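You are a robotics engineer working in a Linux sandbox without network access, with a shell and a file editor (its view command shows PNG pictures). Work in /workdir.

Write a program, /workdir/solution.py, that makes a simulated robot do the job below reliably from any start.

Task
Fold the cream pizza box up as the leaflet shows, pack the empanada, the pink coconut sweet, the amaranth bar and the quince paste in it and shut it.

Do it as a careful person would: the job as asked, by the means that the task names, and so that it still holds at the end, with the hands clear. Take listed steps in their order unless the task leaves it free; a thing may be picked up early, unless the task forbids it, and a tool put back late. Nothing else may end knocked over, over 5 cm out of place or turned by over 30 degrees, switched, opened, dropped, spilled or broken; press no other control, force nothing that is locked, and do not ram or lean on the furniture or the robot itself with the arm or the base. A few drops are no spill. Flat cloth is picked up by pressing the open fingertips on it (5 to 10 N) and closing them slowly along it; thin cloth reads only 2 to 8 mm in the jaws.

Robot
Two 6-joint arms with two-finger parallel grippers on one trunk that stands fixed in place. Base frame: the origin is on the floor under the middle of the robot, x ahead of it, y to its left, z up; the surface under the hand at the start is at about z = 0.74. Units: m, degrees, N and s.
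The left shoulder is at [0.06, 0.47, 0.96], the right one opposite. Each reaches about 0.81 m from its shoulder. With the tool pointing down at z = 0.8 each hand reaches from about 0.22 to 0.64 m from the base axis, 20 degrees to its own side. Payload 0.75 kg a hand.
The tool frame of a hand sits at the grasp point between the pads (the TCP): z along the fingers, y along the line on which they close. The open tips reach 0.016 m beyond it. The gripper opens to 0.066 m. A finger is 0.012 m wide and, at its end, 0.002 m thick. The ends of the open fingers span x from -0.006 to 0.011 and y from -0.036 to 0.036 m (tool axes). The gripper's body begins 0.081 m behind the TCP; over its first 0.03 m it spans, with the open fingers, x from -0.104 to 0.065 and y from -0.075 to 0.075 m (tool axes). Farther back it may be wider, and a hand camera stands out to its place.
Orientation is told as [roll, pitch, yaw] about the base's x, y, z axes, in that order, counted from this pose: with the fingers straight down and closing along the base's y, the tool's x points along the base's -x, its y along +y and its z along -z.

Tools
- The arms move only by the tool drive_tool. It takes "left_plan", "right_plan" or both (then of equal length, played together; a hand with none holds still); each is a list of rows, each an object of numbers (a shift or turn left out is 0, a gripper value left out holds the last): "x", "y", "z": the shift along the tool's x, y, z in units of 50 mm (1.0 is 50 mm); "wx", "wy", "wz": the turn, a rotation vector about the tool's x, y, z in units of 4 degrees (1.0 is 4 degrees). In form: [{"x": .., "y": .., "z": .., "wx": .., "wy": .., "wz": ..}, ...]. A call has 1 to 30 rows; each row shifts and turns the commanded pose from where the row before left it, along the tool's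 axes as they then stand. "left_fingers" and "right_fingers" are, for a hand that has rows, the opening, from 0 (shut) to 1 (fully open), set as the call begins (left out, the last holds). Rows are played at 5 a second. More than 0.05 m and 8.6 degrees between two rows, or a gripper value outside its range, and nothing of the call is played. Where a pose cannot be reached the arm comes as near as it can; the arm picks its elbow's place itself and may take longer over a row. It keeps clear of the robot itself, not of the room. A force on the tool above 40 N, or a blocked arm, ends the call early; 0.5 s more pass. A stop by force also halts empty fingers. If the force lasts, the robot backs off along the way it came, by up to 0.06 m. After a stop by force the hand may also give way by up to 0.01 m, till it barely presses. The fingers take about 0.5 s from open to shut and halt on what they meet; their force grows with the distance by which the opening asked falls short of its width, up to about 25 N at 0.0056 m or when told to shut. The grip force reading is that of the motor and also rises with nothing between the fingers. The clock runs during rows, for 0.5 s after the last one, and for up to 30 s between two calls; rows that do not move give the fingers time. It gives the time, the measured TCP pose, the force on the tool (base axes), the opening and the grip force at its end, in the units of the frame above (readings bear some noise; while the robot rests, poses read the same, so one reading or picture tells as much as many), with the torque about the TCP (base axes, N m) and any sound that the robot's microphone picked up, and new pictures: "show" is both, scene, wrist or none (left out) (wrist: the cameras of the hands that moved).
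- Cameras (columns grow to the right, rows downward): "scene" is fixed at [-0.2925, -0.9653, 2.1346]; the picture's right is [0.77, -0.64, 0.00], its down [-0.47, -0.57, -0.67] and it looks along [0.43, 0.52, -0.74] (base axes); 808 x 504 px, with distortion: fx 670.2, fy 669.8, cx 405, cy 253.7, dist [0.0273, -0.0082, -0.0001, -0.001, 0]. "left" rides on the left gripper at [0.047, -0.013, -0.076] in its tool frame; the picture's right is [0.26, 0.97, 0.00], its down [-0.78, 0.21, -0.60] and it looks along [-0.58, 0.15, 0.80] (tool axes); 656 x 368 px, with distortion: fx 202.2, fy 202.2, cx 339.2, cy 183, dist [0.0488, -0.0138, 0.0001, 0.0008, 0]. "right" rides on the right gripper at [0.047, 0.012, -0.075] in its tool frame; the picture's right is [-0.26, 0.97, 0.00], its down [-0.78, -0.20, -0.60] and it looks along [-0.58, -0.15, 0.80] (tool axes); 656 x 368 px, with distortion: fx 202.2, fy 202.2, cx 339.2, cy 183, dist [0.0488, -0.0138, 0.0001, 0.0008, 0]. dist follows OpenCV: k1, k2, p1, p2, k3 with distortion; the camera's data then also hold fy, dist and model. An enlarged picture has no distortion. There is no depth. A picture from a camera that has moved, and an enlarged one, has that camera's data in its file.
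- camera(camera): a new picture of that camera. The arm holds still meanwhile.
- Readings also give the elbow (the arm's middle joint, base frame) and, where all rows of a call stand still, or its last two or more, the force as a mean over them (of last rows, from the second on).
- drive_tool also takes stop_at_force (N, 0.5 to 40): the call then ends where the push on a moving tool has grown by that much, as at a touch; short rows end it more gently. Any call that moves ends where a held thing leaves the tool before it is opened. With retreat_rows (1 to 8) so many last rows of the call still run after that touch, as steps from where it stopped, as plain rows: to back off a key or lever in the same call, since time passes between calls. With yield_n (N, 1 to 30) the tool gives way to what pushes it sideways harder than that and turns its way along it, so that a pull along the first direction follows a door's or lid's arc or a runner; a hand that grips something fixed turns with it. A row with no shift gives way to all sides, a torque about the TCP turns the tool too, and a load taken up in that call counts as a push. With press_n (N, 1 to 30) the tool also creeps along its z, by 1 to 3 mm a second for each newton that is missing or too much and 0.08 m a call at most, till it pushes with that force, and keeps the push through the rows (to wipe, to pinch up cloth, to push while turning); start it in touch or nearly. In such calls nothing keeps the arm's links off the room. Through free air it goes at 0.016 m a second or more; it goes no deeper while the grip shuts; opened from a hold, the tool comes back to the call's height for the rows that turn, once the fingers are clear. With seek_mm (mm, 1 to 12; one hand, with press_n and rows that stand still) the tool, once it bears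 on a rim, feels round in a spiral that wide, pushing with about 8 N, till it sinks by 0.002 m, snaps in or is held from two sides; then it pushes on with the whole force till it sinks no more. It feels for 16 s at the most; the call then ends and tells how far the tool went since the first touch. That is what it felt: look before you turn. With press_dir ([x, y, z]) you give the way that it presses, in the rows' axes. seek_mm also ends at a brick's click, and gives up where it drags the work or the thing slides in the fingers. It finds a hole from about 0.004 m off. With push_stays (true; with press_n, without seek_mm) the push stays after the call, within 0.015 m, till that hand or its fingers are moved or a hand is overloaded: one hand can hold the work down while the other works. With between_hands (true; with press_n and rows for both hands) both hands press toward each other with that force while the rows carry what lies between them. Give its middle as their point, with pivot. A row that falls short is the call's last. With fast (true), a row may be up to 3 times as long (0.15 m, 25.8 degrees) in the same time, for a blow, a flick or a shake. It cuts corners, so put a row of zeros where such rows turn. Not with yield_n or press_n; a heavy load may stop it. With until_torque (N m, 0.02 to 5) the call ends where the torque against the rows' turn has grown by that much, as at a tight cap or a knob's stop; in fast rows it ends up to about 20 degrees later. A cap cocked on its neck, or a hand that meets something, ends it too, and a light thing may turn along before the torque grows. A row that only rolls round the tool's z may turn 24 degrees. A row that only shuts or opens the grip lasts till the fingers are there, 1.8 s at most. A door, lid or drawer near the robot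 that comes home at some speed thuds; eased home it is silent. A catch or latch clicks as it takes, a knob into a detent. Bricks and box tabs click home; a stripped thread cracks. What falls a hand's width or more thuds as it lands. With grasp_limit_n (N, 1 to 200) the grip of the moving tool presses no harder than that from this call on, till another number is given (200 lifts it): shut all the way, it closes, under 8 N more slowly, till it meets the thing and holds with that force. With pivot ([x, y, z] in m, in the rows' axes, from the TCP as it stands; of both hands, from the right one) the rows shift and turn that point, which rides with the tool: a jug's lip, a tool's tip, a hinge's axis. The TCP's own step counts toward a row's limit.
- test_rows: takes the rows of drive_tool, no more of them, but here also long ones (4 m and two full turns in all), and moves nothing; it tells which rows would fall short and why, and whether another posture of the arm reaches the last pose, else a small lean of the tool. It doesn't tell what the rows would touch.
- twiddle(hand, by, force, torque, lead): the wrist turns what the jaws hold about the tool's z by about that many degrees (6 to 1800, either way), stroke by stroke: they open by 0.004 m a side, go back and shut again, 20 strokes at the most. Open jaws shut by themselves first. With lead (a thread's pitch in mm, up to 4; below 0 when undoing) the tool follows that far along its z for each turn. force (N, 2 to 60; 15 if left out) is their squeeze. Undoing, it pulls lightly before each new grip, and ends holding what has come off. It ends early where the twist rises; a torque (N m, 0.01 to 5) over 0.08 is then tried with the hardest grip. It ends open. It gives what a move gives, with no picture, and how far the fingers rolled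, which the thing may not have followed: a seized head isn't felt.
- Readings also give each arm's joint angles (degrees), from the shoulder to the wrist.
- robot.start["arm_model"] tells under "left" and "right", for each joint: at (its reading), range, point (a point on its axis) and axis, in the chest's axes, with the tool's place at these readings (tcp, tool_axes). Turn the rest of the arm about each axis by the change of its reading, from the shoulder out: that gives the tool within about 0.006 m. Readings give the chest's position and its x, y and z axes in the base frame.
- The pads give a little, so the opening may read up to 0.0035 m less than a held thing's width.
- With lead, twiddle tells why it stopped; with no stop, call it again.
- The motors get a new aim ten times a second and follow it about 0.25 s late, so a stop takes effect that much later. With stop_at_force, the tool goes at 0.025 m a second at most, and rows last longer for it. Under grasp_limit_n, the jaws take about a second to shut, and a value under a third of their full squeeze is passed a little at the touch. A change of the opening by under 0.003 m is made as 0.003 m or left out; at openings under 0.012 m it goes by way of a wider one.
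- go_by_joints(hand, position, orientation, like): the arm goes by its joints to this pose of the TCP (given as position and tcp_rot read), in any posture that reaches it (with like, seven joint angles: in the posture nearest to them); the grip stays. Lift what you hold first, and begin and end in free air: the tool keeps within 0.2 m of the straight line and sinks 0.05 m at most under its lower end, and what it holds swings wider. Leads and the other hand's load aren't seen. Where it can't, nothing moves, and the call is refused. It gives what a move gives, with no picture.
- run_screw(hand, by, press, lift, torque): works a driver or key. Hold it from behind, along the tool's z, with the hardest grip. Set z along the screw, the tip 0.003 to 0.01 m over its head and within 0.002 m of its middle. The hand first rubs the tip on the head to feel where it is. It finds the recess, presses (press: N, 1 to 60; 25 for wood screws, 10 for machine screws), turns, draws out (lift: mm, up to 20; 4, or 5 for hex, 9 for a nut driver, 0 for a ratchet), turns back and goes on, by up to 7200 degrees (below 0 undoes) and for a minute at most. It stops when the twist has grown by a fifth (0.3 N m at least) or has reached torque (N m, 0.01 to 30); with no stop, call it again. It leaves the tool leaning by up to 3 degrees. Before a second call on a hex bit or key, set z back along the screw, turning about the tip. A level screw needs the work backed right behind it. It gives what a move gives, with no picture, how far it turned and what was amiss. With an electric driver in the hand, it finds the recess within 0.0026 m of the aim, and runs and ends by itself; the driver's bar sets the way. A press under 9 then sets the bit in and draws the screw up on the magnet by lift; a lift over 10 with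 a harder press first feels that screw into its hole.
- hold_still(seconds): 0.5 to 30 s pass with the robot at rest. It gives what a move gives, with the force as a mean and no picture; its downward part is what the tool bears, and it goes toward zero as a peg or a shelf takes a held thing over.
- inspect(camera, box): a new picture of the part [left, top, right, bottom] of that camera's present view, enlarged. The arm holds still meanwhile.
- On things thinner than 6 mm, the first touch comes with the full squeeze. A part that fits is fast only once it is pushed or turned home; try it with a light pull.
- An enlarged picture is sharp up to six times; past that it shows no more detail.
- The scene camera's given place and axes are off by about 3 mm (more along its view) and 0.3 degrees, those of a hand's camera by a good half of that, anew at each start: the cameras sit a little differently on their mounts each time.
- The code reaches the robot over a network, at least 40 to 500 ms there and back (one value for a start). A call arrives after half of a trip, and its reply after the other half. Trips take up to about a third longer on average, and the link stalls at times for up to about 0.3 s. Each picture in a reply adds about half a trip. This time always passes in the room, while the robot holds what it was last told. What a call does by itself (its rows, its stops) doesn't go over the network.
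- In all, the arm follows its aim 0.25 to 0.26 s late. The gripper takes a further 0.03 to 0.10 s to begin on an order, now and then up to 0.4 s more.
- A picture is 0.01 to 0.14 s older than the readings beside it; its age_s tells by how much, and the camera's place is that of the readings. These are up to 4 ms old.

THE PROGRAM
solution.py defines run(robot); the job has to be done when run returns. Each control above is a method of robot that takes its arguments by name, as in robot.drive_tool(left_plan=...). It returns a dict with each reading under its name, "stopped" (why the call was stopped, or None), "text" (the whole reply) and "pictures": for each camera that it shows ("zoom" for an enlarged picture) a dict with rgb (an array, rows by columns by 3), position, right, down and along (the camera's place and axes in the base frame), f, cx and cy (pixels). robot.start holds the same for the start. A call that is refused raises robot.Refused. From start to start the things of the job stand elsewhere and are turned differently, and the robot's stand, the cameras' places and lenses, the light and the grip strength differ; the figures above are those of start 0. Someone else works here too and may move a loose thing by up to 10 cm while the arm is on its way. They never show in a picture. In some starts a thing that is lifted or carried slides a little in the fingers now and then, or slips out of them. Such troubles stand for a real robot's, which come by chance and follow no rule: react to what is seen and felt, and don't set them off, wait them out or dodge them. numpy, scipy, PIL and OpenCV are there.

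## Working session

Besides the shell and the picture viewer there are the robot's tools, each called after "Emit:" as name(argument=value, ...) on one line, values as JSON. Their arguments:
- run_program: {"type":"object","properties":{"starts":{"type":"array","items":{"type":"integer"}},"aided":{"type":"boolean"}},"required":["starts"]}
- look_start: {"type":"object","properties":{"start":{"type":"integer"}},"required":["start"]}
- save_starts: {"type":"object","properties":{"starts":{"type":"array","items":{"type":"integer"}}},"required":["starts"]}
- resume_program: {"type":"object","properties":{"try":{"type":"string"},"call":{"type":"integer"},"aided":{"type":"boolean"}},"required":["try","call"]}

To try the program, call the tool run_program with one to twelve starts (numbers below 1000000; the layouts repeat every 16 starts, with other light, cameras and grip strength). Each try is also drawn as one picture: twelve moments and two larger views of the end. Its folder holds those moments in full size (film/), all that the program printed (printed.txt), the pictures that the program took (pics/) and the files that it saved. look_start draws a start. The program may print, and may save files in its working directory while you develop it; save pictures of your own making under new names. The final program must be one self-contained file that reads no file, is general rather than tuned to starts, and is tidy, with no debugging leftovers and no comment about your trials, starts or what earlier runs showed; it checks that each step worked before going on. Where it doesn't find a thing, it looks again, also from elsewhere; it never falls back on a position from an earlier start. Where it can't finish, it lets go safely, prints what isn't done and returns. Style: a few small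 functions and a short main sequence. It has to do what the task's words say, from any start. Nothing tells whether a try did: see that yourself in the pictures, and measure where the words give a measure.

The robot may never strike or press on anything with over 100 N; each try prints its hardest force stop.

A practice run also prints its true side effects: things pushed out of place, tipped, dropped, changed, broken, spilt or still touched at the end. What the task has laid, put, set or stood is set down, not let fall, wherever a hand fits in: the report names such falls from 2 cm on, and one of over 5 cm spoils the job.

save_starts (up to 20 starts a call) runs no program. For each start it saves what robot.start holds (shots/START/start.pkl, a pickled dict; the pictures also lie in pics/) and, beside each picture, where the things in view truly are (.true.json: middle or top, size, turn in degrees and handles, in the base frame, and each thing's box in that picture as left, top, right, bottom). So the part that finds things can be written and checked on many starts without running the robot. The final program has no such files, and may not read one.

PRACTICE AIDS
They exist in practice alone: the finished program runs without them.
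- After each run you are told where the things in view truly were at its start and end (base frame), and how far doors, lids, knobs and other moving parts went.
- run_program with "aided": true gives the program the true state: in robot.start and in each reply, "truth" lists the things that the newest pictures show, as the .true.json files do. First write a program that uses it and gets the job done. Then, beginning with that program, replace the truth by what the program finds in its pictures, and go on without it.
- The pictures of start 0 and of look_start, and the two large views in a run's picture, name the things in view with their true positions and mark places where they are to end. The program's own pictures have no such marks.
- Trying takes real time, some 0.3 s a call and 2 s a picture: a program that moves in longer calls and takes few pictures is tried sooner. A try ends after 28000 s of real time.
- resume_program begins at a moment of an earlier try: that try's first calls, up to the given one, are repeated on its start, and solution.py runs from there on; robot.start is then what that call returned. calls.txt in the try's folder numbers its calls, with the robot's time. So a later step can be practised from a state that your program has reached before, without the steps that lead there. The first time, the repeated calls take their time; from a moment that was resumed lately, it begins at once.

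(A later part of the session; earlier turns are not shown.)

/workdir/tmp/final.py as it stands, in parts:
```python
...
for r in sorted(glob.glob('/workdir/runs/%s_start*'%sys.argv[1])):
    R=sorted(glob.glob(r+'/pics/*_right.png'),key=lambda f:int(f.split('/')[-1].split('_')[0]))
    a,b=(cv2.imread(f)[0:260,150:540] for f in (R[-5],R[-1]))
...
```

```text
truly, at the start (base frame, m): cream pizza box middle [0.457, 0.025, 0.741], turned -22.0 degrees; empanada middle [0.49, -0.38, 0.759], turned -95.0 degrees; cream pizza box inside top [0.458, 0.026, 0.743], turned -22.0 degrees; pink coconut sweet middle [0.404, -0.38, 0.759], turned 175.0 degrees; amaranth bar middle [0.413, -0.277, 0.758], turned -99.0 degrees; quince paste middle [0.497, -0.278, 0.758], turned -91.0 degrees; cream pizza box left front ear middle [0.317, -0.039, 0.741], turned to -0.0 degrees (shut 90.0, open 0.0); cream pizza box left side middle [0.359, 0.065, 0.741], turned to 0.0 degrees (shut 90.0, open 0.0); cream pizza box front wall middle [0.415, -0.078, 0.741], turned to -0.0 degrees (shut 90.0, open 0.0); cream pizza box wall top middle [0.404, -0.104, 0.741], turned to -0.0 degrees (shut 90.0, open 0.0); cream pizza box inner wall middle [0.394, -0.129, 0.741], turned to 0.0 degrees (shut 90.0, open 0.0); sweets board middle [0.45, -0.329, 0.744], turned 175.0 degrees; cream pizza box left back ear middle [0.402, 0.167, 0.741], turned to 0.0 degrees (shut 90.0, open 0.0); cream pizza box right front ear middle [0.513, -0.12, 0.741], turned to -0.0 degrees (shut 90.0, open 0.0); cream pizza box back wall middle [0.5, 0.128, 0.741], turned to -0.0 degrees (shut 90.0, open 0.0); cream pizza box right side middle [0.556, -0.016, 0.741], turned to 0.0 degrees (shut 90.0, open 0.0)
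truly, at the end (base frame, m): cream pizza box inside top [0.403, -0.047, 0.743], turned 3.0 degrees; cream pizza box wall top middle [0.408, -0.132, 0.791], turned to 87.1 degrees (shut 90.0, open 0.0); cream pizza box front wall middle [0.408, -0.136, 0.766], turned to 89.4 degrees (shut 90.0, open 0.0); cream pizza box lid flap middle [0.407, -0.124, 0.769], turned to 86.8 degrees (shut 90.0, open 0.0); cream pizza box inner wall middle [0.408, -0.128, 0.767], turned to 92.1 degrees (shut 90.0, open 0.0); sweets board middle [0.45, -0.328, 0.744], turned 175.0 degrees; cream pizza box left lid wing middle [0.326, -0.05, 0.771], turned to 91.5 degrees (shut 90.0, open 0.0); cream pizza box lid middle [0.402, -0.042, 0.79], turned to 92.9 degrees (shut 90.0, open 0.0); cream pizza box left side middle [0.321, -0.054, 0.766], turned to 89.3 degrees (shut 90.0, open 0.0); cream pizza box right lid wing middle [0.477, -0.04, 0.771], turned to 96.1 degrees (shut 90.0, open 0.0); cream pizza box right side middle [0.484, -0.044, 0.766], turned to 89.3 degrees (shut 90.0, open 0.0); cream pizza box back wall middle [0.397, 0.039, 0.766], turned to 87.5 degrees (shut 90.0, open 0.0)
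truly, parts that move: cream pizza box left front ear turns from 90 (shut) to 0 (open) degrees: -0 at the start, -17.7 to 135.5 on the way, 89.6 at the end; cream pizza box left side turns from 90 (shut) to 0 (open) degrees: 0 at the start, 0 to 139.2 on the way, 89.3 at the end; cream pizza box front wall turns from 90 (shut) to 0 (open) degrees: -0 at the start, -0.1 to 91.5 on the way, 89.4 at the end; cream pizza box wall top turns from 90 (shut) to 0 (open) degrees: -0 at the start, -0 to 88.8 on the way, 87.1 at the end; cream pizza box inner wall turns from 90 (shut) to 0 (open) degrees: 0 at the start, 0 to 149 on the way, 92.1 at the end; cream pizza box left back ear turns from 90 (shut) to 0 (open) degrees: 0 at the start, -9.7 to 152.4 on the way, 89.4 at the end; cream pizza box right front ear turns from 90 (shut) to 0 (open) degrees: -0 at the start, -17.3 to 134.6 on the way, 89.6 at the end; cream pizza box back wall turns from 90 (shut) to 0 (open) degrees: -0 at the start, -0.1 to 90.5 on the way, 87.5 at the end
The box is folded, packed and shut.

start 305: the program ran to its end; ended at 1493 s after 867 calls; force stops 1, the hardest at 40 N; side effects: none; picture: runs/116_start305/film.png
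truly, at the start (base frame, m): cream pizza box middle [0.428, 0.063, 0.741], turned 1.0 degrees; empanada middle [0.444, -0.359, 0.759], turned -163.0 degrees; cream pizza box inside top [0.428, 0.065, 0.743], turned 1.0 degrees; pink coconut sweet middle [0.413, -0.279, 0.759], turned 107.0 degrees; amaranth bar middle [0.512, -0.249, 0.758], turned -167.0 degrees; quince paste middle [0.542, -0.328, 0.758], turned -159.0 degrees; cream pizza box left front ear middle [0.323, -0.05, 0.741], turned to -0.0 degrees (shut 90.0, open 0.0); cream pizza box left side middle [0.322, 0.062, 0.741], turned to 0.0 degrees (shut 90.0, open 0.0); sweets board middle [0.478, -0.303, 0.744], turned 107.0 degrees; cream pizza box front wall middle [0.429, -0.048, 0.741], turned to -0.0 degrees (shut 90.0, open 0.0); cream pizza box wall top middle [0.429, -0.076, 0.741], turned to -0.0 degrees (shut 90.0, open 0.0); cream pizza box inner wall middle [0.43, -0.103, 0.741], turned to 0.0 degrees (shut 90.0, open 0.0); cream pizza box left back ear middle [0.321, 0.173, 0.741], turned to 0.0 degrees (shut 90.0, open 0.0); cream pizza box back wall middle [0.427, 0.175, 0.741], turned to -0.0 degrees (shut 90.0, open 0.0); cream pizza box right front ear middle [0.535, -0.048, 0.741], turned to -0.0 degrees (shut 90.0, open 0.0); cream pizza box right side middle [0.534, 0.065, 0.741], turned to 0.0 degrees (shut 90.0, open 0.0)
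truly, at the end (base frame, m): cream pizza box middle [0.396, -0.068, 0.741], turned 1.0 degrees; cream pizza box inside top [0.396, -0.066, 0.743], turned 1.0 degrees; cream pizza box wall top middle [0.398, -0.151, 0.791], turned to 88.2 degrees (shut 90.0, open 0.0); cream pizza box front wall middle [0.398, -0.154, 0.766], turned to 89.4 degrees (shut 90.0, open 0.0); cream pizza box lid flap middle [0.398, -0.143, 0.77], turned to 86.9 degrees (shut 90.0, open 0.0); cream pizza box inner wall middle [0.398, -0.147, 0.767], turned to 91.0 degrees (shut 90.0, open 0.0); cream pizza box lid middle [0.395, -0.061, 0.79], turned to 92.7 degrees (shut 90.0, open 0.0); cream pizza box left lid wing middle [0.319, -0.066, 0.771], turned to 91.7 degrees (shut 90.0, open 0.0); cream pizza box left side middle [0.314, -0.07, 0.766], turned to 89.8 degrees (shut 90.0, open 0.0); sweets board middle [0.478, -0.303, 0.744], turned 106.0 degrees; cream pizza box right lid wing middle [0.473, -0.062, 0.771], turned to 89.7 degrees (shut 90.0, open 0.0); cream pizza box right side middle [0.477, -0.066, 0.766], turned to 89.6 degrees (shut 90.0, open 0.0); cream pizza box back wall middle [0.393, 0.02, 0.766], turned to 87.4 degrees (shut 90.0, open 0.0)
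truly, parts that move: cream pizza box left front ear turns from 90 (shut) to 0 (open) degrees: -0 at the start, -23.6 to 133.9 on the way, 89.6 at the end; cream pizza box left side turns from 90 (shut) to 0 (open) degrees: 0 at the start, 0 to 141.4 on the way, 89.8 at the end; cream pizza box front wall turns from 90 (shut) to 0 (open) degrees: -0 at the start, -0.1 to 90.6 on the way, 89.4 at the end; cream pizza box wall top turns from 90 (shut) to 0 (open) degrees: -0 at the start, -0 to 89.9 on the way, 88.2 at the end; cream pizza box inner wall turns from 90 (shut) to 0 (open) degrees: 0 at the start, 0 to 146 on the way, 91 at the end; cream pizza box left back ear turns from 90 (shut) to 0 (open) degrees: 0 at the start, -14.3 to 151.4 on the way, 89.4 at the end; cream pizza box back wall turns from 90 (shut) to 0 (open) degrees: -0 at the start, -0.1 to 90.5 on the way, 87.4 at the end; cream pizza box right front ear turns from 90 (shut) to 0 (open) degrees: -0 at the start, -29.1 to 138.6 on the way, 89.6 at the end
fold_front_ears: the right hand was stopped
The box is folded, packed and shut.

start 306: the program ran to its end; ended at 1658 s after 805 calls; force stops 0; side effects: none; picture: runs/116_start306/film.png
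truly, at the start (base frame, m): cream pizza box middle [0.419, 0.199, 0.741], turned -2.0 degrees; empanada middle [0.506, -0.229, 0.759], turned 39.0 degrees; cream pizza box inside top [0.419, 0.2, 0.743], turned -2.0 degrees; pink coconut sweet middle [0.566, -0.292, 0.759], turned -51.0 degrees; amaranth bar middle [0.486, -0.357, 0.758], turned 35.0 degrees; quince paste middle [0.428, -0.296, 0.758], turned 43.0 degrees; cream pizza box left front ear middle [0.309, 0.09, 0.741], turned to -0.0 degrees (shut 90.0, open 0.0); cream pizza box wall top middle [0.414, 0.06, 0.741], turned to -0.0 degrees (shut 90.0, open 0.0); cream pizza box inner wall middle [0.413, 0.032, 0.741], turned to 0.0 degrees (shut 90.0, open 0.0); cream pizza box front wall middle [0.415, 0.088, 0.741], turned to -0.0 degrees (shut 90.0, open 0.0); sweets board middle [0.497, -0.294, 0.744], turned -51.0 degrees; cream pizza box left side middle [0.313, 0.203, 0.741], turned to 0.0 degrees (shut 90.0, open 0.0); cream pizza box right front ear middle [0.521, 0.083, 0.741], turned to -0.0 degrees (shut 90.0, open 0.0); cream pizza box right side middle [0.525, 0.195, 0.741], turned to 0.0 degrees (shut 90.0, open 0.0); cream pizza box left back ear middle [0.317, 0.313, 0.741], turned to 0.0 degrees (shut 90.0, open 0.0); cream pizza box back wall middle [0.423, 0.31, 0.741], turned to -0.0 degrees (shut 90.0, open 0.0)
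truly, at the end (base frame, m): cream pizza box inside top [0.406, -0.045, 0.743], turned 3.0 degrees; cream pizza box wall top middle [0.41, -0.13, 0.791], turned to 88.5 degrees (shut 90.0, open 0.0); cream pizza box front wall middle [0.41, -0.133, 0.766], turned to 89.4 degrees (shut 90.0, open 0.0); cream pizza box lid flap middle [0.41, -0.122, 0.769], turned to 86.7 degrees (shut 90.0, open 0.0); cream pizza box lid middle [0.406, -0.039, 0.79], turned to 93.0 degrees (shut 90.0, open 0.0); sweets board middle [0.497, -0.294, 0.744], turned -51.0 degrees; cream pizza box left lid wing middle [0.33, -0.046, 0.771], turned to 92.2 degrees (shut 90.0, open 0.0); cream pizza box left side middle [0.325, -0.05, 0.766], turned to 89.9 degrees (shut 90.0, open 0.0); cream pizza box right lid wing middle [0.481, -0.039, 0.771], turned to 95.0 degrees (shut 90.0, open 0.0); cream pizza box right side middle [0.488, -0.043, 0.766], turned to 89.4 degrees (shut 90.0, open 0.0); cream pizza box back wall middle [0.402, 0.041, 0.766], turned to 87.5 degrees (shut 90.0, open 0.0)
truly, parts that move: cream pizza box left front ear turns from 90 (shut) to 0 (open) degrees: -0 at the start, -26.5 to 137.6 on the way, 89.6 at the end; cream pizza box wall top turns from 90 (shut) to 0 (open) degrees: -0 at the start, -0 to 90.3 on the way, 88.5 at the end; cream pizza box inner wall turns from 90 (shut) to 0 (open) degrees: 0 at the start, 0 to 149.2 on the way, 90.7 at the end; cream pizza box front wall turns from 90 (shut) to 0 (open) degrees: -0 at the start, -0.1 to 91.2 on the way, 89.4 at the end; cream pizza box left side turns from 90 (shut) to 0 (open) degrees: 0 at the start, 0 to 140.4 on the way, 89.9 at the end; cream pizza box right front ear turns from 90 (shut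) to 0 (open) degrees: -0 at the start, -26.2 to 137.8 on the way, 89.6 at the end; cream pizza box right side turns from 90 (shut) to 0 (open) degrees: 0 at the start, 0 to 142.2 on the way, 89.4 at the end; cream pizza box left back ear turns from 90 (shut) to 0 (open) degrees: 0 at the start, -12.1 to 152.5 on the way, 89.4 at the end
The box is folded, packed and shut.

start 307: the program ran to its end; ended at 1612 s after 953 calls; force stops 0; side effects: none; picture: runs/116_start307/film.png
truly, at the start (base frame, m): cream pizza box middle [0.431, 0.072, 0.741], turned 29.0 degrees; empanada middle [0.427, -0.345, 0.759], turned -157.0 degrees; cream pizza box inside top [0.43, 0.074, 0.743], turned 29.0 degrees; pink coconut sweet middle [0.387, -0.268, 0.759], turned 113.0 degrees; amaranth bar middle [0.482, -0.228, 0.758], turned -161.0 degrees; quince paste middle [0.521, -0.303, 0.758], turned -153.0 degrees; cream pizza box left side middle [0.338, 0.021, 0.741], turned to 0.0 degrees (shut 90.0, open 0.0); sweets board middle [0.454, -0.285, 0.744], turned 113.0 degrees; cream pizza box left back ear middle [0.285, 0.118, 0.741], turned to 0.0 degrees (shut 90.0, open 0.0); cream pizza box back wall middle [0.377, 0.17, 0.741], turned to -0.0 degrees (shut 90.0, open 0.0); cream pizza box left front ear middle [0.393, -0.078, 0.741], turned to -0.0 degrees (shut 90.0, open 0.0); cream pizza box front wall middle [0.485, -0.025, 0.741], turned to -0.0 degrees (shut 90.0, open 0.0); cream pizza box left lid wing middle [0.24, 0.219, 0.741], turned to 0.0 degrees (shut 90.0, open 0.0); cream pizza box right side middle [0.524, 0.124, 0.741], turned to 0.0 degrees (shut 90.0, open 0.0); cream pizza box wall top middle [0.498, -0.05,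 0.741], turned to -0.0 degrees (shut 90.0, open 0.0); cream pizza box lid middle [0.326, 0.262, 0.741], turned to 0.0 degrees (shut 90.0, open 0.0)
truly, at the end (base frame, m): cream pizza box inside top [0.392, -0.05, 0.743], turned 1.0 degrees; cream pizza box wall top middle [0.393, -0.135, 0.791], turned to 87.7 degrees (shut 90.0, open 0.0); cream pizza box front wall middle [0.393, -0.138, 0.766], turned to 89.4 degrees (shut 90.0, open 0.0); cream pizza box lid flap middle [0.393, -0.127, 0.769], turned to 86.6 degrees (shut 90.0, open 0.0); sweets board middle [0.454, -0.285, 0.744], turned 113.0 degrees; cream pizza box lid middle [0.392, -0.044, 0.79], turned to 93.1 degrees (shut 90.0, open 0.0); cream pizza box left lid wing middle [0.316, -0.048, 0.771], turned to 92.2 degrees (shut 90.0, open 0.0); cream pizza box left side middle [0.31, -0.053, 0.766], turned to 89.3 degrees (shut 90.0, open 0.0); cream pizza box right lid wing middle [0.468, -0.047, 0.771], turned to 93.7 degrees (shut 90.0, open 0.0); cream pizza box right side middle [0.474, -0.051, 0.766], turned to 89.3 degrees (shut 90.0, open 0.0); cream pizza box back wall middle [0.391, 0.036, 0.766], turned to 87.5 degrees (shut 90.0, open 0.0); pizza box leaflet middle [0.711, 0.233, 0.873], turned -87.0 degrees
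truly, parts that move: cream pizza box left side turns from 90 (shut) to 0 (open) degrees: 0 at the start, 0 to 140 on the way, 89.3 at the end; cream pizza box left back ear turns from 90 (shut) to 0 (open) degrees: 0 at the start, -11.3 to 152.2 on the way, 89.5 at the end; cream pizza box back wall turns from 90 (shut) to 0 (open) degrees: -0 at the start, -0.1 to 90.5 on the way, 87.5 at the end; cream pizza box left front ear turns from 90 (shut) to 0 (open) degrees: -0 at the start, -26 to 135.9 on the way, 89.6 at the end; cream pizza box front wall turns from 90 (shut) to 0 (open) degrees: -0 at the start, -0.1 to 91.5 on the way, 89.4 at the end; cream pizza box left lid wing turns from 90 (shut) to 0 (open) degrees: 0 at the start, 0 to 156.5 on the way, 92.2 at the end; cream pizza box right side turns from 90 (shut) to 0 (open) degrees: 0 at the start, 0 to 138 on the way, 89.3 at the end; cream pizza box wall top turns from 90 (shut) to 0 (open) degrees: -0 at the start, -0 to 89.4 on the way, 87.7 at the end
The box is folded, packed and shut.

start 308: the program ran to its end; ended at 1606 s after 871 calls; force stops 0; side effects: none; picture: runs/116_start308/film.png
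truly, at the start (base frame, m): cream pizza box middle [0.463, 0.035, 0.741], turned 4.0 degrees; empanada middle [0.485, -0.31, 0.759], turned -37.0 degrees; cream pizza box inside top [0.463, 0.037, 0.743], turned 4.0 degrees; pink coconut sweet middle [0.439, -0.384, 0.759], turned -127.0 degrees; amaranth bar middle [0.357, -0.323, 0.758], turned -41.0 degrees; quince paste middle [0.401, -0.251, 0.758], turned -33.0 degrees; sweets board middle [0.42, -0.317, 0.744], turned -127.0 degrees; cream pizza box left side middle [0.357, 0.027, 0.741], turned to 0.0 degrees (shut 90.0, open 0.0); cream pizza box left front ear middle [0.365, -0.085, 0.741], turned to -0.0 degrees (shut 90.0, open 0.0); cream pizza box left back ear middle [0.349, 0.138, 0.741], turned to 0.0 degrees (shut 90.0, open 0.0); cream pizza box inner wall middle [0.475, -0.131, 0.741], turned to 0.0 degrees (shut 90.0, open 0.0); cream pizza box front wall middle [0.471, -0.076, 0.741], turned to -0.0 degrees (shut 90.0, open 0.0); cream pizza box wall top middle [0.473, -0.104, 0.741], turned to -0.0 degrees (shut 90.0, open 0.0); cream pizza box back wall middle [0.455, 0.146, 0.741], turned to -0.0 degrees (shut 90.0, open 0.0); cream pizza box left lid wing middle [0.351, 0.248, 0.741], turned to 0.0 degrees (shut 90.0, open 0.0); cream pizza box right side middle [0.569, 0.043, 0.741], turned to 0.0 degrees (shut 90.0, open 0.0)
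truly, at the end (base frame, m): cream pizza box inside top [0.393, -0.051, 0.743], turned 2.0 degrees; cream pizza box wall top middle [0.396, -0.136, 0.791], turned to 87.0 degrees (shut 90.0, open 0.0); cream pizza box front wall middle [0.396, -0.14, 0.766], turned to 89.4 degrees (shut 90.0, open 0.0); cream pizza box lid flap middle [0.396, -0.128, 0.77], turned to 87.1 degrees (shut 90.0, open 0.0); cream pizza box inner wall middle [0.396, -0.133, 0.767], turned to 92.2 degrees (shut 90.0, open 0.0); sweets board middle [0.421, -0.317, 0.744], turned -127.0 degrees; cream pizza box lid middle [0.393, -0.046, 0.79], turned to 92.6 degrees (shut 90.0, open 0.0); cream pizza box left lid wing middle [0.317, -0.052, 0.771], turned to 93.5 degrees (shut 90.0, open 0.0); cream pizza box left side middle [0.312, -0.056, 0.766], turned to 90.6 degrees (shut 90.0, open 0.0); cream pizza box right lid wing middle [0.468, -0.046, 0.771], turned to 96.3 degrees (shut 90.0, open 0.0); cream pizza box right side middle [0.475, -0.05, 0.766], turned to 89.2 degrees (shut 90.0, open 0.0); cream pizza box back wall middle [0.39, 0.035, 0.766], turned to 87.5 degrees (shut 90.0, open 0.0)
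truly, parts that move: cream pizza box left side turns from 90 (shut) to 0 (open) degrees: 0 at the start, 0 to 141.2 on the way, 90.6 at the end; cream pizza box left front ear turns from 90 (shut) to 0 (open) degrees: -0 at the start, -24.9 to 136.9 on the way, 89.6 at the end; cream pizza box left back ear turns from 90 (shut) to 0 (open) degrees: 0 at the start, -13.9 to 156.2 on the way, 89.5 at the end; cream pizza box inner wall turns from 90 (shut) to 0 (open) degrees: 0 at the start, 0 to 149.9 on the way, 92.2 at the end; cream pizza box front wall turns from 90 (shut) to 0 (open) degrees: -0 at the start, -0.1 to 91.1 on the way, 89.4 at the end; cream pizza box wall top turns from 90 (shut) to 0 (open) degrees: -0 at the start, -0 to 88.8 on the way, 87 at the end; cream pizza box back wall turns from 90 (shut) to 0 (open) degrees: -0 at the start, -0.1 to 90.5 on the way, 87.5 at the end; cream pizza box left lid wing turns from 90 (shut) to 0 (open) degrees: 0 at the start, 0 to 157.4 on the way, 93.5 at the end
The box is folded, packed and shut.

start 309: the program ran to its end; ended at 1726 s after 893 calls; force stops 1, the hardest at 40 N; side effects: none; picture: runs/116_start309/film.png
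truly, at the start (base frame, m): cream pizza box middle [0.449, 0.079, 0.741], turned 15.0 degrees; empanada middle [0.457, -0.247, 0.759], turned 40.0 degrees; cream pizza box inside top [0.449, 0.081, 0.743], turned 15.0 degrees; pink coconut sweet middle [0.517, -0.309, 0.759], turned -50.0 degrees; amaranth bar middle [0.438, -0.375, 0.758], turned 36.0 degrees; quince paste middle [0.379, -0.314, 0.758], turned 44.0 degrees; sweets board middle [0.448, -0.312, 0.744], turned -50.0 degrees; cream pizza box left side middle [0.347, 0.051, 0.741], turned to 0.0 degrees (shut 90.0, open 0.0); cream pizza box left back ear middle [0.318, 0.158, 0.741], turned to 0.0 degrees (shut 90.0, open 0.0); cream pizza box left front ear middle [0.377, -0.057, 0.741], turned to -0.0 degrees (shut 90.0, open 0.0); cream pizza box back wall middle [0.42, 0.186, 0.741], turned to -0.0 degrees (shut 90.0, open 0.0); cream pizza box front wall middle [0.479, -0.028, 0.741], turned to -0.0 degrees (shut 90.0, open 0.0); cream pizza box wall top middle [0.486, -0.055, 0.741], turned to -0.0 degrees (shut 90.0, open 0.0); cream pizza box inner wall middle [0.493, -0.082, 0.741], turned to 0.0 degrees (shut 90.0, open 0.0); cream pizza box left lid wing middle [0.298, 0.266, 0.741], turned to 0.0 degrees (shut 90.0, open 0.0); cream pizza box right side middle [0.552, 0.107, 0.741], turned to 0.0 degrees (shut 90.0, open 0.0)
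truly, at the end (base frame, m): cream pizza box middle [0.403, -0.053, 0.741], turned 2.0 degrees; cream pizza box inside top [0.403, -0.052, 0.743], turned 2.0 degrees; cream pizza box wall top middle [0.406, -0.137, 0.791], turned to 87.7 degrees (shut 90.0, open 0.0); cream pizza box lid flap middle [0.405, -0.128, 0.773], turned to 87.7 degrees (shut 90.0, open 0.0); cream pizza box front wall middle [0.406, -0.14, 0.766], turned to 89.4 degrees (shut 90.0, open 0.0); sweets board middle [0.448, -0.312, 0.744], turned -50.0 degrees; cream pizza box lid middle [0.403, -0.046, 0.792], turned to 91.8 degrees (shut 90.0, open 0.0); cream pizza box left lid wing middle [0.327, -0.052, 0.773], turned to 93.1 degrees (shut 90.0, open 0.0); cream pizza box left side middle [0.321, -0.056, 0.766], turned to 89.2 degrees (shut 90.0, open 0.0); cream pizza box right lid wing middle [0.478, -0.047, 0.773], turned to 95.6 degrees (shut 90.0, open 0.0); cream pizza box right side middle [0.485, -0.051, 0.766], turned to 89.1 degrees (shut 90.0, open 0.0); cream pizza box left back ear middle [0.346, 0.029, 0.766], turned to 89.4 degrees (shut 90.0, open 0.0); cream pizza box back wall middle [0.401, 0.034, 0.766], turned to 87.4 degrees (shut 90.0, open 0.0)
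truly, parts that move: cream pizza box left side turns from 90 (shut) to 0 (open) degrees: 0 at the start, 0 to 141.8 on the way, 89.2 at the end; cream pizza box left back ear turns from 90 (shut) to 0 (open) degrees: 0 at the start, -15.8 to 151.7 on the way, 89.4 at the end; cream pizza box left front ear turns from 90 (shut) to 0 (open) degrees: -0 at the start, -27.5 to 135.2 on the way, 89.6 at the end; cream pizza box back wall turns from 90 (shut) to 0 (open) degrees: -0 at the start, -0.1 to 90.5 on the way, 87.4 at the end; cream pizza box front wall turns from 90 (shut) to 0 (open) degrees: -0 at the start, -0.1 to 91.3 on the way, 89.4 at the end; cream pizza box wall top turns from 90 (shut) to 0 (open) degrees: -0 at the start, -0 to 89.6 on the way, 87.7 at the end; cream pizza box inner wall turns from 90 (shut) to 0 (open) degrees: 0 at the start, 0 to 146.3 on the way, 91.4 at the end; cream pizza box left lid wing turns from 90 (shut) to 0 (open) degrees: 0 at the start, 0 to 156.8 on the way, 93.1 at the end
fold_lid_panels: the left hand was stopped
The box is folded, packed and shut.

start 310: the program ran to its end; ended at 1591 s after 833 calls; force stops 0; side effects: none; picture: runs/116_start310/film.png
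truly, at the start (base frame, m): cream pizza box middle [0.402, 0.051, 0.741], turned 5.0 degrees; empanada middle [0.54, -0.337, 0.759], turned -75.0 degrees; cream pizza box inside top [0.402, 0.053, 0.743], turned 5.0 degrees; pink coconut sweet middle [0.458, -0.366, 0.759], turned -165.0 degrees; amaranth bar middle [0.431, -0.267, 0.758], turned -79.0 degrees; quince paste middle [0.51, -0.238, 0.758], turned -71.0 degrees; cream pizza box left side middle [0.296, 0.042, 0.741], turned to 0.0 degrees (shut 90.0, open 0.0); cream pizza box left front ear middle [0.306, -0.07, 0.741], turned to -0.0 degrees (shut 90.0, open 0.0); cream pizza box front wall middle [0.412, -0.06, 0.741], turned to -0.0 degrees (shut 90.0, open 0.0); cream pizza box wall top middle [0.414, -0.088, 0.741], turned to -0.0 degrees (shut 90.0, open 0.0); cream pizza box inner wall middle [0.417, -0.115, 0.741], turned to 0.0 degrees (shut 90.0, open 0.0); cream pizza box left back ear middle [0.287, 0.152, 0.741], turned to 0.0 degrees (shut 90.0, open 0.0); cream pizza box back wall middle [0.392, 0.162, 0.741], turned to -0.0 degrees (shut 90.0, open 0.0); cream pizza box right side middle [0.508, 0.06, 0.741], turned to 0.0 degrees (shut 90.0, open 0.0); cream pizza box right front ear middle [0.517, -0.052, 0.741], turned to -0.0 degrees (shut 90.0, open 0.0); sweets board middle [0.484, -0.302, 0.744], turned -165.0 degrees
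truly, at the end (base frame, m): cream pizza box inside top [0.388, -0.056, 0.743], turned 2.0 degrees; cream pizza box wall top middle [0.39, -0.141, 0.791], turned to 88.1 degrees (shut 90.0, open 0.0); cream pizza box front wall middle [0.391, -0.144, 0.766], turned to 89.4 degrees (shut 90.0, open 0.0); cream pizza box lid flap middle [0.39, -0.133, 0.769], turned to 86.6 degrees (shut 90.0, open 0.0); cream pizza box left lid wing middle [0.312, -0.056, 0.771], turned to 94.0 degrees (shut 90.0, open 0.0); cream pizza box left side middle [0.306, -0.06, 0.766], turned to 89.4 degrees (shut 90.0, open 0.0); cream pizza box lid middle [0.388, -0.05, 0.79], turned to 93.1 degrees (shut 90.0, open 0.0); sweets board middle [0.485, -0.302, 0.744], turned -165.0 degrees; cream pizza box right lid wing middle [0.464, -0.051, 0.771], turned to 94.1 degrees (shut 90.0, open 0.0); cream pizza box right side middle [0.47, -0.055, 0.766], turned to 89.3 degrees (shut 90.0, open 0.0); cream pizza box back wall middle [0.386, 0.03, 0.766], turned to 87.5 degrees (shut 90.0, open 0.0)
truly, parts that move: cream pizza box left side turns from 90 (shut) to 0 (open) degrees: 0 at the start, 0 to 140.2 on the way, 89.4 at the end; cream pizza box left front ear turns from 90 (shut) to 0 (open) degrees: -0 at the start, -26.1 to 134.1 on the way, 89.6 at the end; cream pizza box front wall turns from 90 (shut) to 0 (open) degrees: -0 at the start, -0.1 to 90.6 on the way, 89.4 at the end; cream pizza box wall top turns from 90 (shut) to 0 (open) degrees: -0 at the start, -0 to 89.9 on the way, 88.1 at the end; cream pizza box inner wall turns from 90 (shut) to 0 (open) degrees: 0 at the start, 0 to 148.2 on the way, 91.1 at the end; cream pizza box left back ear turns from 90 (shut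) to 0 (open) degrees: 0 at the start, -11.9 to 153.6 on the way, 89.4 at the end; cream pizza box back wall turns from 90 (shut) to 0 (open) degrees: -0 at the start, -0.1 to 90.5 on the way, 87.5 at the end; cream pizza box right side turns from 90 (shut) to 0 (open) degrees: 0 at the start, 0 to 143.4 on the way, 89.3 at the end
The box is folded, packed and shut.

start 311: the program ran to its end; ended at 1638 s after 855 calls; force stops 0; side effects: none; picture: runs/116_start311/film.png
truly, at the start (base frame, m): cream pizza box middle [0.465, 0.104, 0.741], turned 1.0 degrees; empanada middle [0.337, -0.304, 0.759], turned -177.0 degrees; cream pizza box inside top [0.465, 0.106, 0.743], turned 1.0 degrees; pink coconut sweet middle [0.326, -0.218, 0.759], turned 93.0 degrees; amaranth bar middle [0.429, -0.213, 0.758], turned 179.0 degrees; quince paste middle [0.44, -0.296, 0.758], turned -173.0 degrees; cream pizza box left front ear middle [0.362, -0.011, 0.741], turned to -0.0 degrees (shut 90.0, open 0.0); sweets board middle [0.383, -0.257, 0.744], turned 93.0 degrees; cream pizza box left side middle [0.359, 0.102, 0.741], turned to 0.0 degrees (shut 90.0, open 0.0); cream pizza box front wall middle [0.468, -0.007, 0.741], turned to -0.0 degrees (shut 90.0, open 0.0); cream pizza box wall top middle [0.469, -0.035, 0.741], turned to -0.0 degrees (shut 90.0, open 0.0); cream pizza box inner wall middle [0.469, -0.062, 0.741], turned to 0.0 degrees (shut 90.0, open 0.0); cream pizza box left back ear middle [0.356, 0.212, 0.741], turned to 0.0 degrees (shut 90.0, open 0.0); cream pizza box back wall middle [0.462, 0.216, 0.741], turned to -0.0 degrees (shut 90.0, open 0.0); cream pizza box right front ear middle [0.574, -0.005, 0.741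], turned to -0.0 degrees (shut 90.0, open 0.0); cream pizza box right side middle [0.571, 0.107, 0.741], turned to 0.0 degrees (shut 90.0, open 0.0)
truly, at the end (base frame, m): cream pizza box inside top [0.399, -0.052, 0.743], turned 0.0 degrees; cream pizza box wall top middle [0.4, -0.137, 0.791], turned to 89.1 degrees (shut 90.0, open 0.0); sweets board middle [0.384, -0.257, 0.744], turned 93.0 degrees; cream pizza box front wall middle [0.4, -0.14, 0.766], turned to 89.4 degrees (shut 90.0, open 0.0); cream pizza box inner wall middle [0.4, -0.133, 0.766], turned to 90.1 degrees (shut 90.0, open 0.0); cream pizza box lid flap middle [0.4, -0.129, 0.767], turned to 86.0 degrees (shut 90.0, open 0.0); cream pizza box left side middle [0.318, -0.054, 0.766], turned to 89.4 degrees (shut 90.0, open 0.0); cream pizza box left lid wing middle [0.323, -0.049, 0.77], turned to 92.6 degrees (shut 90.0, open 0.0); cream pizza box lid middle [0.399, -0.046, 0.789], turned to 93.7 degrees (shut 90.0, open 0.0); cream pizza box right lid wing middle [0.474, -0.049, 0.77], turned to 96.1 degrees (shut 90.0, open 0.0); cream pizza box right side middle [0.481, -0.053, 0.766], turned to 89.4 degrees (shut 90.0, open 0.0); cream pizza box back wall middle [0.399, 0.034, 0.766], turned to 87.5 degrees (shut 90.0, open 0.0)
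truly, parts that move: cream pizza box left front ear turns from 90 (shut) to 0 (open) degrees: -0 at the start, -28.7 to 135.1 on the way, 89.6 at the end; cream pizza box left side turns from 90 (shut) to 0 (open) degrees: 0 at the start, 0 to 141.6 on the way, 89.4 at the end; cream pizza box front wall turns from 90 (shut) to 0 (open) degrees: -0 at the start, -0.1 to 90.6 on the way, 89.4 at the end; cream pizza box wall top turns from 90 (shut) to 0 (open) degrees: -0 at the start, -0 to 91 on the way, 89.1 at the end; cream pizza box inner wall turns from 90 (shut) to 0 (open) degrees: 0 at the start, 0 to 152.6 on the way, 90.1 at the end; cream pizza box left back ear turns from 90 (shut) to 0 (open) degrees: 0 at the start, -14.6 to 152 on the way, 89.4 at the end; cream pizza box back wall turns from 90 (shut) to 0 (open) degrees: -0 at the start, -0.1 to 90.5 on the way, 87.5 at the end; cream pizza box right front ear turns from 90 (shut) to 0 (open) degrees: -0 at the start, -27.7 to 136.8 on the way, 89.6 at the end
The box is folded, packed and shut.

start 312: the program ran to its end; ended at 2088 s after 1045 calls; force stops 0; side effects: none; picture: runs/116_start312/film.png
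truly, at the start (base frame, m): cream pizza box middle [0.471, 0.051, 0.741], turned 9.0 degrees; empanada middle [0.388, -0.271, 0.759], turned 93.0 degrees; cream pizza box inside top [0.471, 0.053, 0.743], turned 9.0 degrees; pink coconut sweet middle [0.474, -0.259, 0.759], turned 3.0 degrees; amaranth bar middle [0.48, -0.362, 0.758], turned 89.0 degrees; quince paste middle [0.396, -0.374, 0.758], turned 97.0 degrees; cream pizza box left side middle [0.366, 0.034, 0.741], turned to -0.0 degrees (shut 90.0, open 0.0); cream pizza box left front ear middle [0.384, -0.077, 0.741], turned to -0.0 degrees (shut 90.0, open 0.0); cream pizza box left back ear middle [0.349, 0.144, 0.741], turned to 0.0 degrees (shut 90.0, open 0.0); sweets board middle [0.435, -0.316, 0.744], turned 3.0 degrees; cream pizza box front wall middle [0.488, -0.059, 0.741], turned to -0.0 degrees (shut 90.0, open 0.0); cream pizza box wall top middle [0.493, -0.086, 0.741], turned to -0.0 degrees (shut 90.0, open 0.0); cream pizza box back wall middle [0.453, 0.161, 0.741], turned to -0.0 degrees (shut 90.0, open 0.0); cream pizza box inner wall middle [0.497, -0.114, 0.741], turned to 0.0 degrees (shut 90.0, open 0.0); cream pizza box left lid wing middle [0.341, 0.254, 0.741], turned to 0.0 degrees (shut 90.0, open 0.0); cream pizza box right side middle [0.576, 0.068, 0.741], turned to -0.0 degrees (shut 90.0, open 0.0)
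truly, at the end (base frame, m): cream pizza box inside top [0.407, -0.055, 0.743], turned 3.0 degrees; cream pizza box wall top middle [0.411, -0.14, 0.791], turned to 88.8 degrees (shut 90.0, open 0.0); cream pizza box front wall middle [0.412, -0.143, 0.766], turned to 89.4 degrees (shut 90.0, open 0.0); cream pizza box inner wall middle [0.411, -0.136, 0.766], turned to 90.3 degrees (shut 90.0, open 0.0); cream pizza box lid flap middle [0.411, -0.132, 0.768], turned to 86.4 degrees (shut 90.0, open 0.0); sweets board middle [0.435, -0.316, 0.744], turned 3.0 degrees; cream pizza box left lid wing middle [0.33, -0.056, 0.77], turned to 92.0 degrees (shut 90.0, open 0.0); cream pizza box left side middle [0.325, -0.061, 0.766], turned to 89.3 degrees (shut 90.0, open 0.0); cream pizza box lid middle [0.406, -0.049, 0.789], turned to 93.2 degrees (shut 90.0, open 0.0); cream pizza box right lid wing middle [0.482, -0.048, 0.77], turned to 94.9 degrees (shut 90.0, open 0.0); cream pizza box right side middle [0.489, -0.052, 0.766], turned to 89.3 degrees (shut 90.0, open 0.0); cream pizza box back wall middle [0.402, 0.031, 0.766], turned to 87.5 degrees (shut 90.0, open 0.0)
truly, parts that move: cream pizza box left side turns from 90 (shut) to 0 (open) degrees: -0 at the start, -0 to 139.8 on the way, 89.3 at the end; cream pizza box left front ear turns from 90 (shut) to 0 (open) degrees: -0 at the start, -19.3 to 138.5 on the way, 89.6 at the end; cream pizza box left back ear turns from 90 (shut) to 0 (open) degrees: 0 at the start, -10.9 to 150.2 on the way, 89.4 at the end; cream pizza box front wall turns from 90 (shut) to 0 (open) degrees: -0 at the start, -0.1 to 90.6 on the way, 89.4 at the end; cream pizza box wall top turns from 90 (shut) to 0 (open) degrees: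 -0 at the start, -0 to 90.7 on the way, 88.8 at the end; cream pizza box back wall turns from 90 (shut) to 0 (open) degrees: -0 at the start, -0.1 to 90.5 on the way, 87.5 at the end; cream pizza box inner wall turns from 90 (shut) to 0 (open) degrees: 0 at the start, 0 to 146.9 on the way, 90.3 at the end; cream pizza box left lid wing turns from 90 (shut) to 0 (open) degrees: 0 at the start, 0 to 155.4 on the way, 92 at the end
fold_front_ears: the inner wall does not stay folded
The box is folded, packed and shut.
```

```bash
cd /workdir; python3 tmp/final.py 116; R=runs/116_start312; sed -n '290,560p' $R/calls.txt | awk '{printf "%s%s ", (NR%10==1? "["$1"]":""),substr($4,1,1)} END{print ""}'; ls $R/pics/*_right.png | xargs -n1 basename | sort -n | tr '\n' ' ' | sed 's/_right.png//g' | cut -c1-420; cat src/x_iw.py src/x_crimp.py; python3 tmp/cf.py IW 100
```

```text
[290]c c d d c c d d d d [300]c c d d d d d d d d [310]d d d d d d c c d c [320]c d d d d d d d d d [330]d d d d d d c c d c [340]c d d d d d d d d d [350]d d d d d d c c d c [360]c d d d d d d d d d [370]d d d d d d c c d c [380]c d d d d d d d d d [390]d d d d d d c c d c [400]c d d d d d d d d d [410]d d d d d d c c d c [420]c d d d d d d d d d [430]d d d d d d c c d d [440]d d d d d d d c c d [450]c c d d d d c c d d [460]d d d d d d d d d d [470]d d d c c d c c d d [480]d d d d d d d d d d [490]d d d c c d d c c d [500]d d h d d d c c d c [510]c d d d d d c c d d [520]d h d d d c c d c c [530]d d d d d c c d d d [540]d d c c d d d d d h [550]d d c c d d d c c d [560]d 
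000 101 103 107 109 113 115 118 121 124 131 148 151 168 171 190 196 207 212 228 232 240 245 249 252 255 261 264 269 273 276 279 282 285 291 295 305 308 318 325 336 340 345 362 365 383 386 404 407 425 428 445 448 466 469 487 499 503 508 525 528 546 550 560 563 570 579 582 591 597 607 614 624 628 633 659 687 694 705 708 720 727 737 742 752 758 773 776 791 794 810 815 822 827 830 833 839 842 847 850 853 858 861 866 869 
def fold_sides(left, right, box):
    bring(left, box, FRONT_PLACE)
    hold(left, box, 42, 15)
    bend(box, 'inner wall', 22, lambda again: crimp(right, box, 'inner wall', again, -1, most=38, pitch=13), 6)
    raise StopIteration
STEPS[2] = (fold_sides, ''); MISHAPS = 0

def trial(left, box, panels):
    for name, side, v in panels:
        box.working = [name]
        for k in range(3):
            crimp(left, box, name, k, side, v); log('VARIANT', name, k, true_angles()[NAMES.index(name)])
            if true_angles()[NAMES.index(name)] > 4: break
def fold_lid_panels(left, right, box):
    if not D.get('ready'):
        bring(left, box, LID_PLACE)
        park(right)
    trial(left, box, (('right wing', 1, 240), ('flap', 1, None), ('left wing', -1, 240)))
def fold_sides(left, right, box):
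    bring(left, box, SIDES_PLACE)
    park(right)
    trial(left, box, (('right side', 1, 55), ('left side', -1, 30)))
    bring(left, box, LID_PLACE)
    trial(left, box, (('right wing', 1, 240), ('flap', 1, None), ('left wing', -1, 240)))
    raise StopIteration
STEPS[6] = (fold_lid_panels, ''); STEPS[2] = (fold_sides, ''); STOP, MISHAPS = 'fold_lid_panels', 0
100_start256 25 26 25 28 21 30 26 max36>15 | 22 21 24 27 23 33 30 max50>24 | 19 19 18 22 19 30 27 16 max56>27
100_start257 24 26 20 22 16 20 16 max32>12 | 21 17 19 20 18 26 24 max50>23
100_start258 24 23 23 23 22 21 max8>0 | 20 36 27 27 20 23 19 max0>0 | 23 23 23 25 16 22 19 max8>0 | 22 27 22 25 20 27 22 max35>14 | 18 16 19 23 26 31 27 max52>25
100_start259 19 26 23 22 19 26 23 max36>14 | 21 18 23 25 20 28 27 max50>24
100_start260 19 24 23 22 16 max8>0 | 26 40 31 29 21 27 19 max36>14 | 19 17 19 25 21 29 27 max52>25
100_start261 18 24 20 22 16 21 18 max8>0 | 23 32 25 24 19 26 23 max32>12 | 23 19 20 22 19 28 23 max50>23
100_start262 22 25 22 24 21 26 24 max35>14 | 20 21 19 24 22 28 27 max50>23
100_start263 18 25 22 24 20 16 19 16 max35>14 | 19 20 22 22 22 27 26 max52>25
100_start264 22 26 26 26 21 19 17 max34>14 | 21 18 17 21 25 29 27 max52>25
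100_start265 16 26 29 30 30 23 30 27 max36>15 | 22 29 30 27 26 33 32 max50>24
100_start266 24 26 24 27 20 28 18 max36>14 | 22 23 20 22 22 28 29 max52>24
100_start269 26 24 27 30 25 29 29 max37>16 | 21 24 24 27 25 28 23 max54>25
```

View /workdir/tmp/final_116.png

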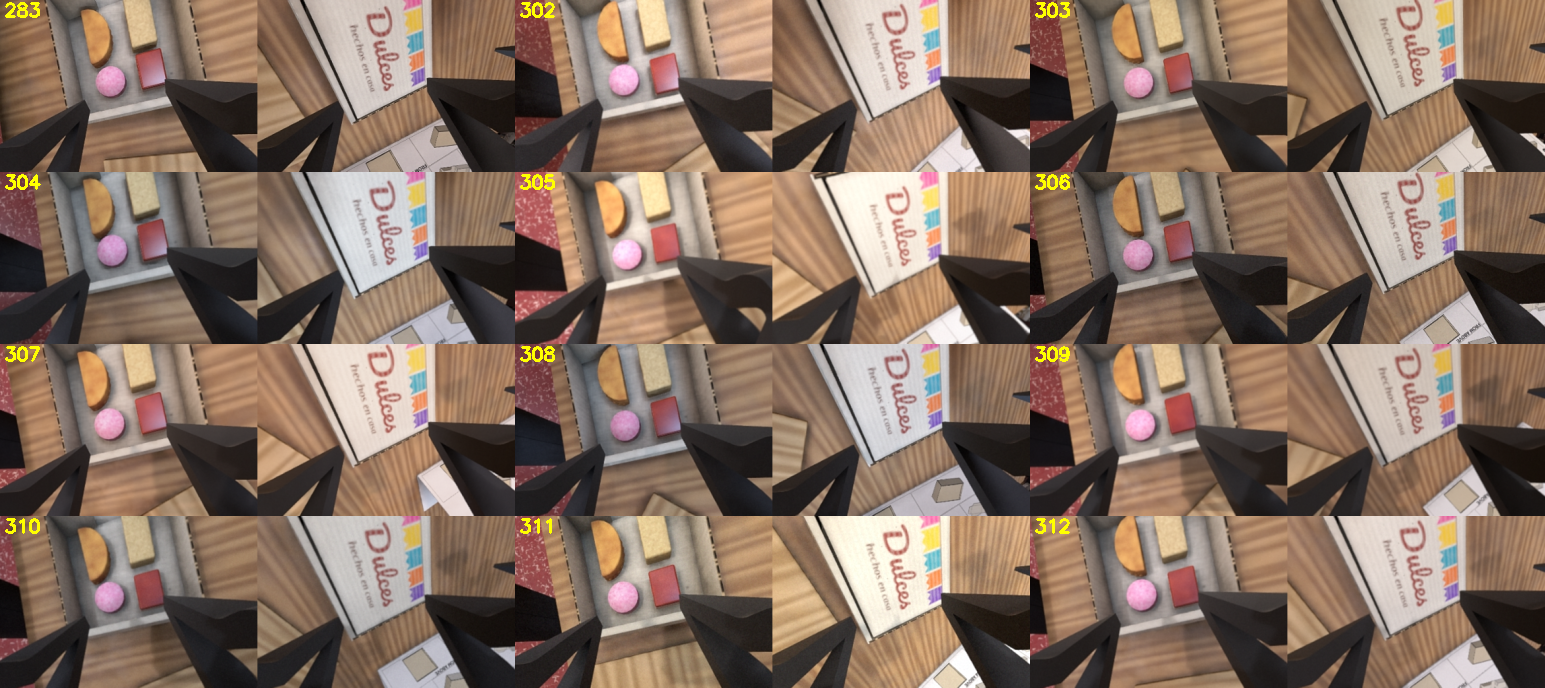

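```bash
cd /workdir; cmp solution.py tmp/solution_116.py && echo same; wc -l solution.py; ls; ls src
```

```text
same
1673 solution.py
__pycache__
at.sh
b.sh
dev
dry.py
ed.py
ev.py
fv.py
fv2.py
geo.py
lg.sh
lgs.sh
mk.sh
mont.py
ov.py
pics
rect.py
runs
shots
solution.py
src
start0
tmp
tr.sh
vt.py
xc.sh
1_base.py
2_arm.py
3_view.py
4_box.py
5_look.py
6_fold.py
7_food.py
8_main.py
dev.py
x_crimp.py
x_crowd.py
x_drag.py
x_hold.py
x_iw.py
x_lid.py
x_seat.py
x_stop.py
x_var.py
```

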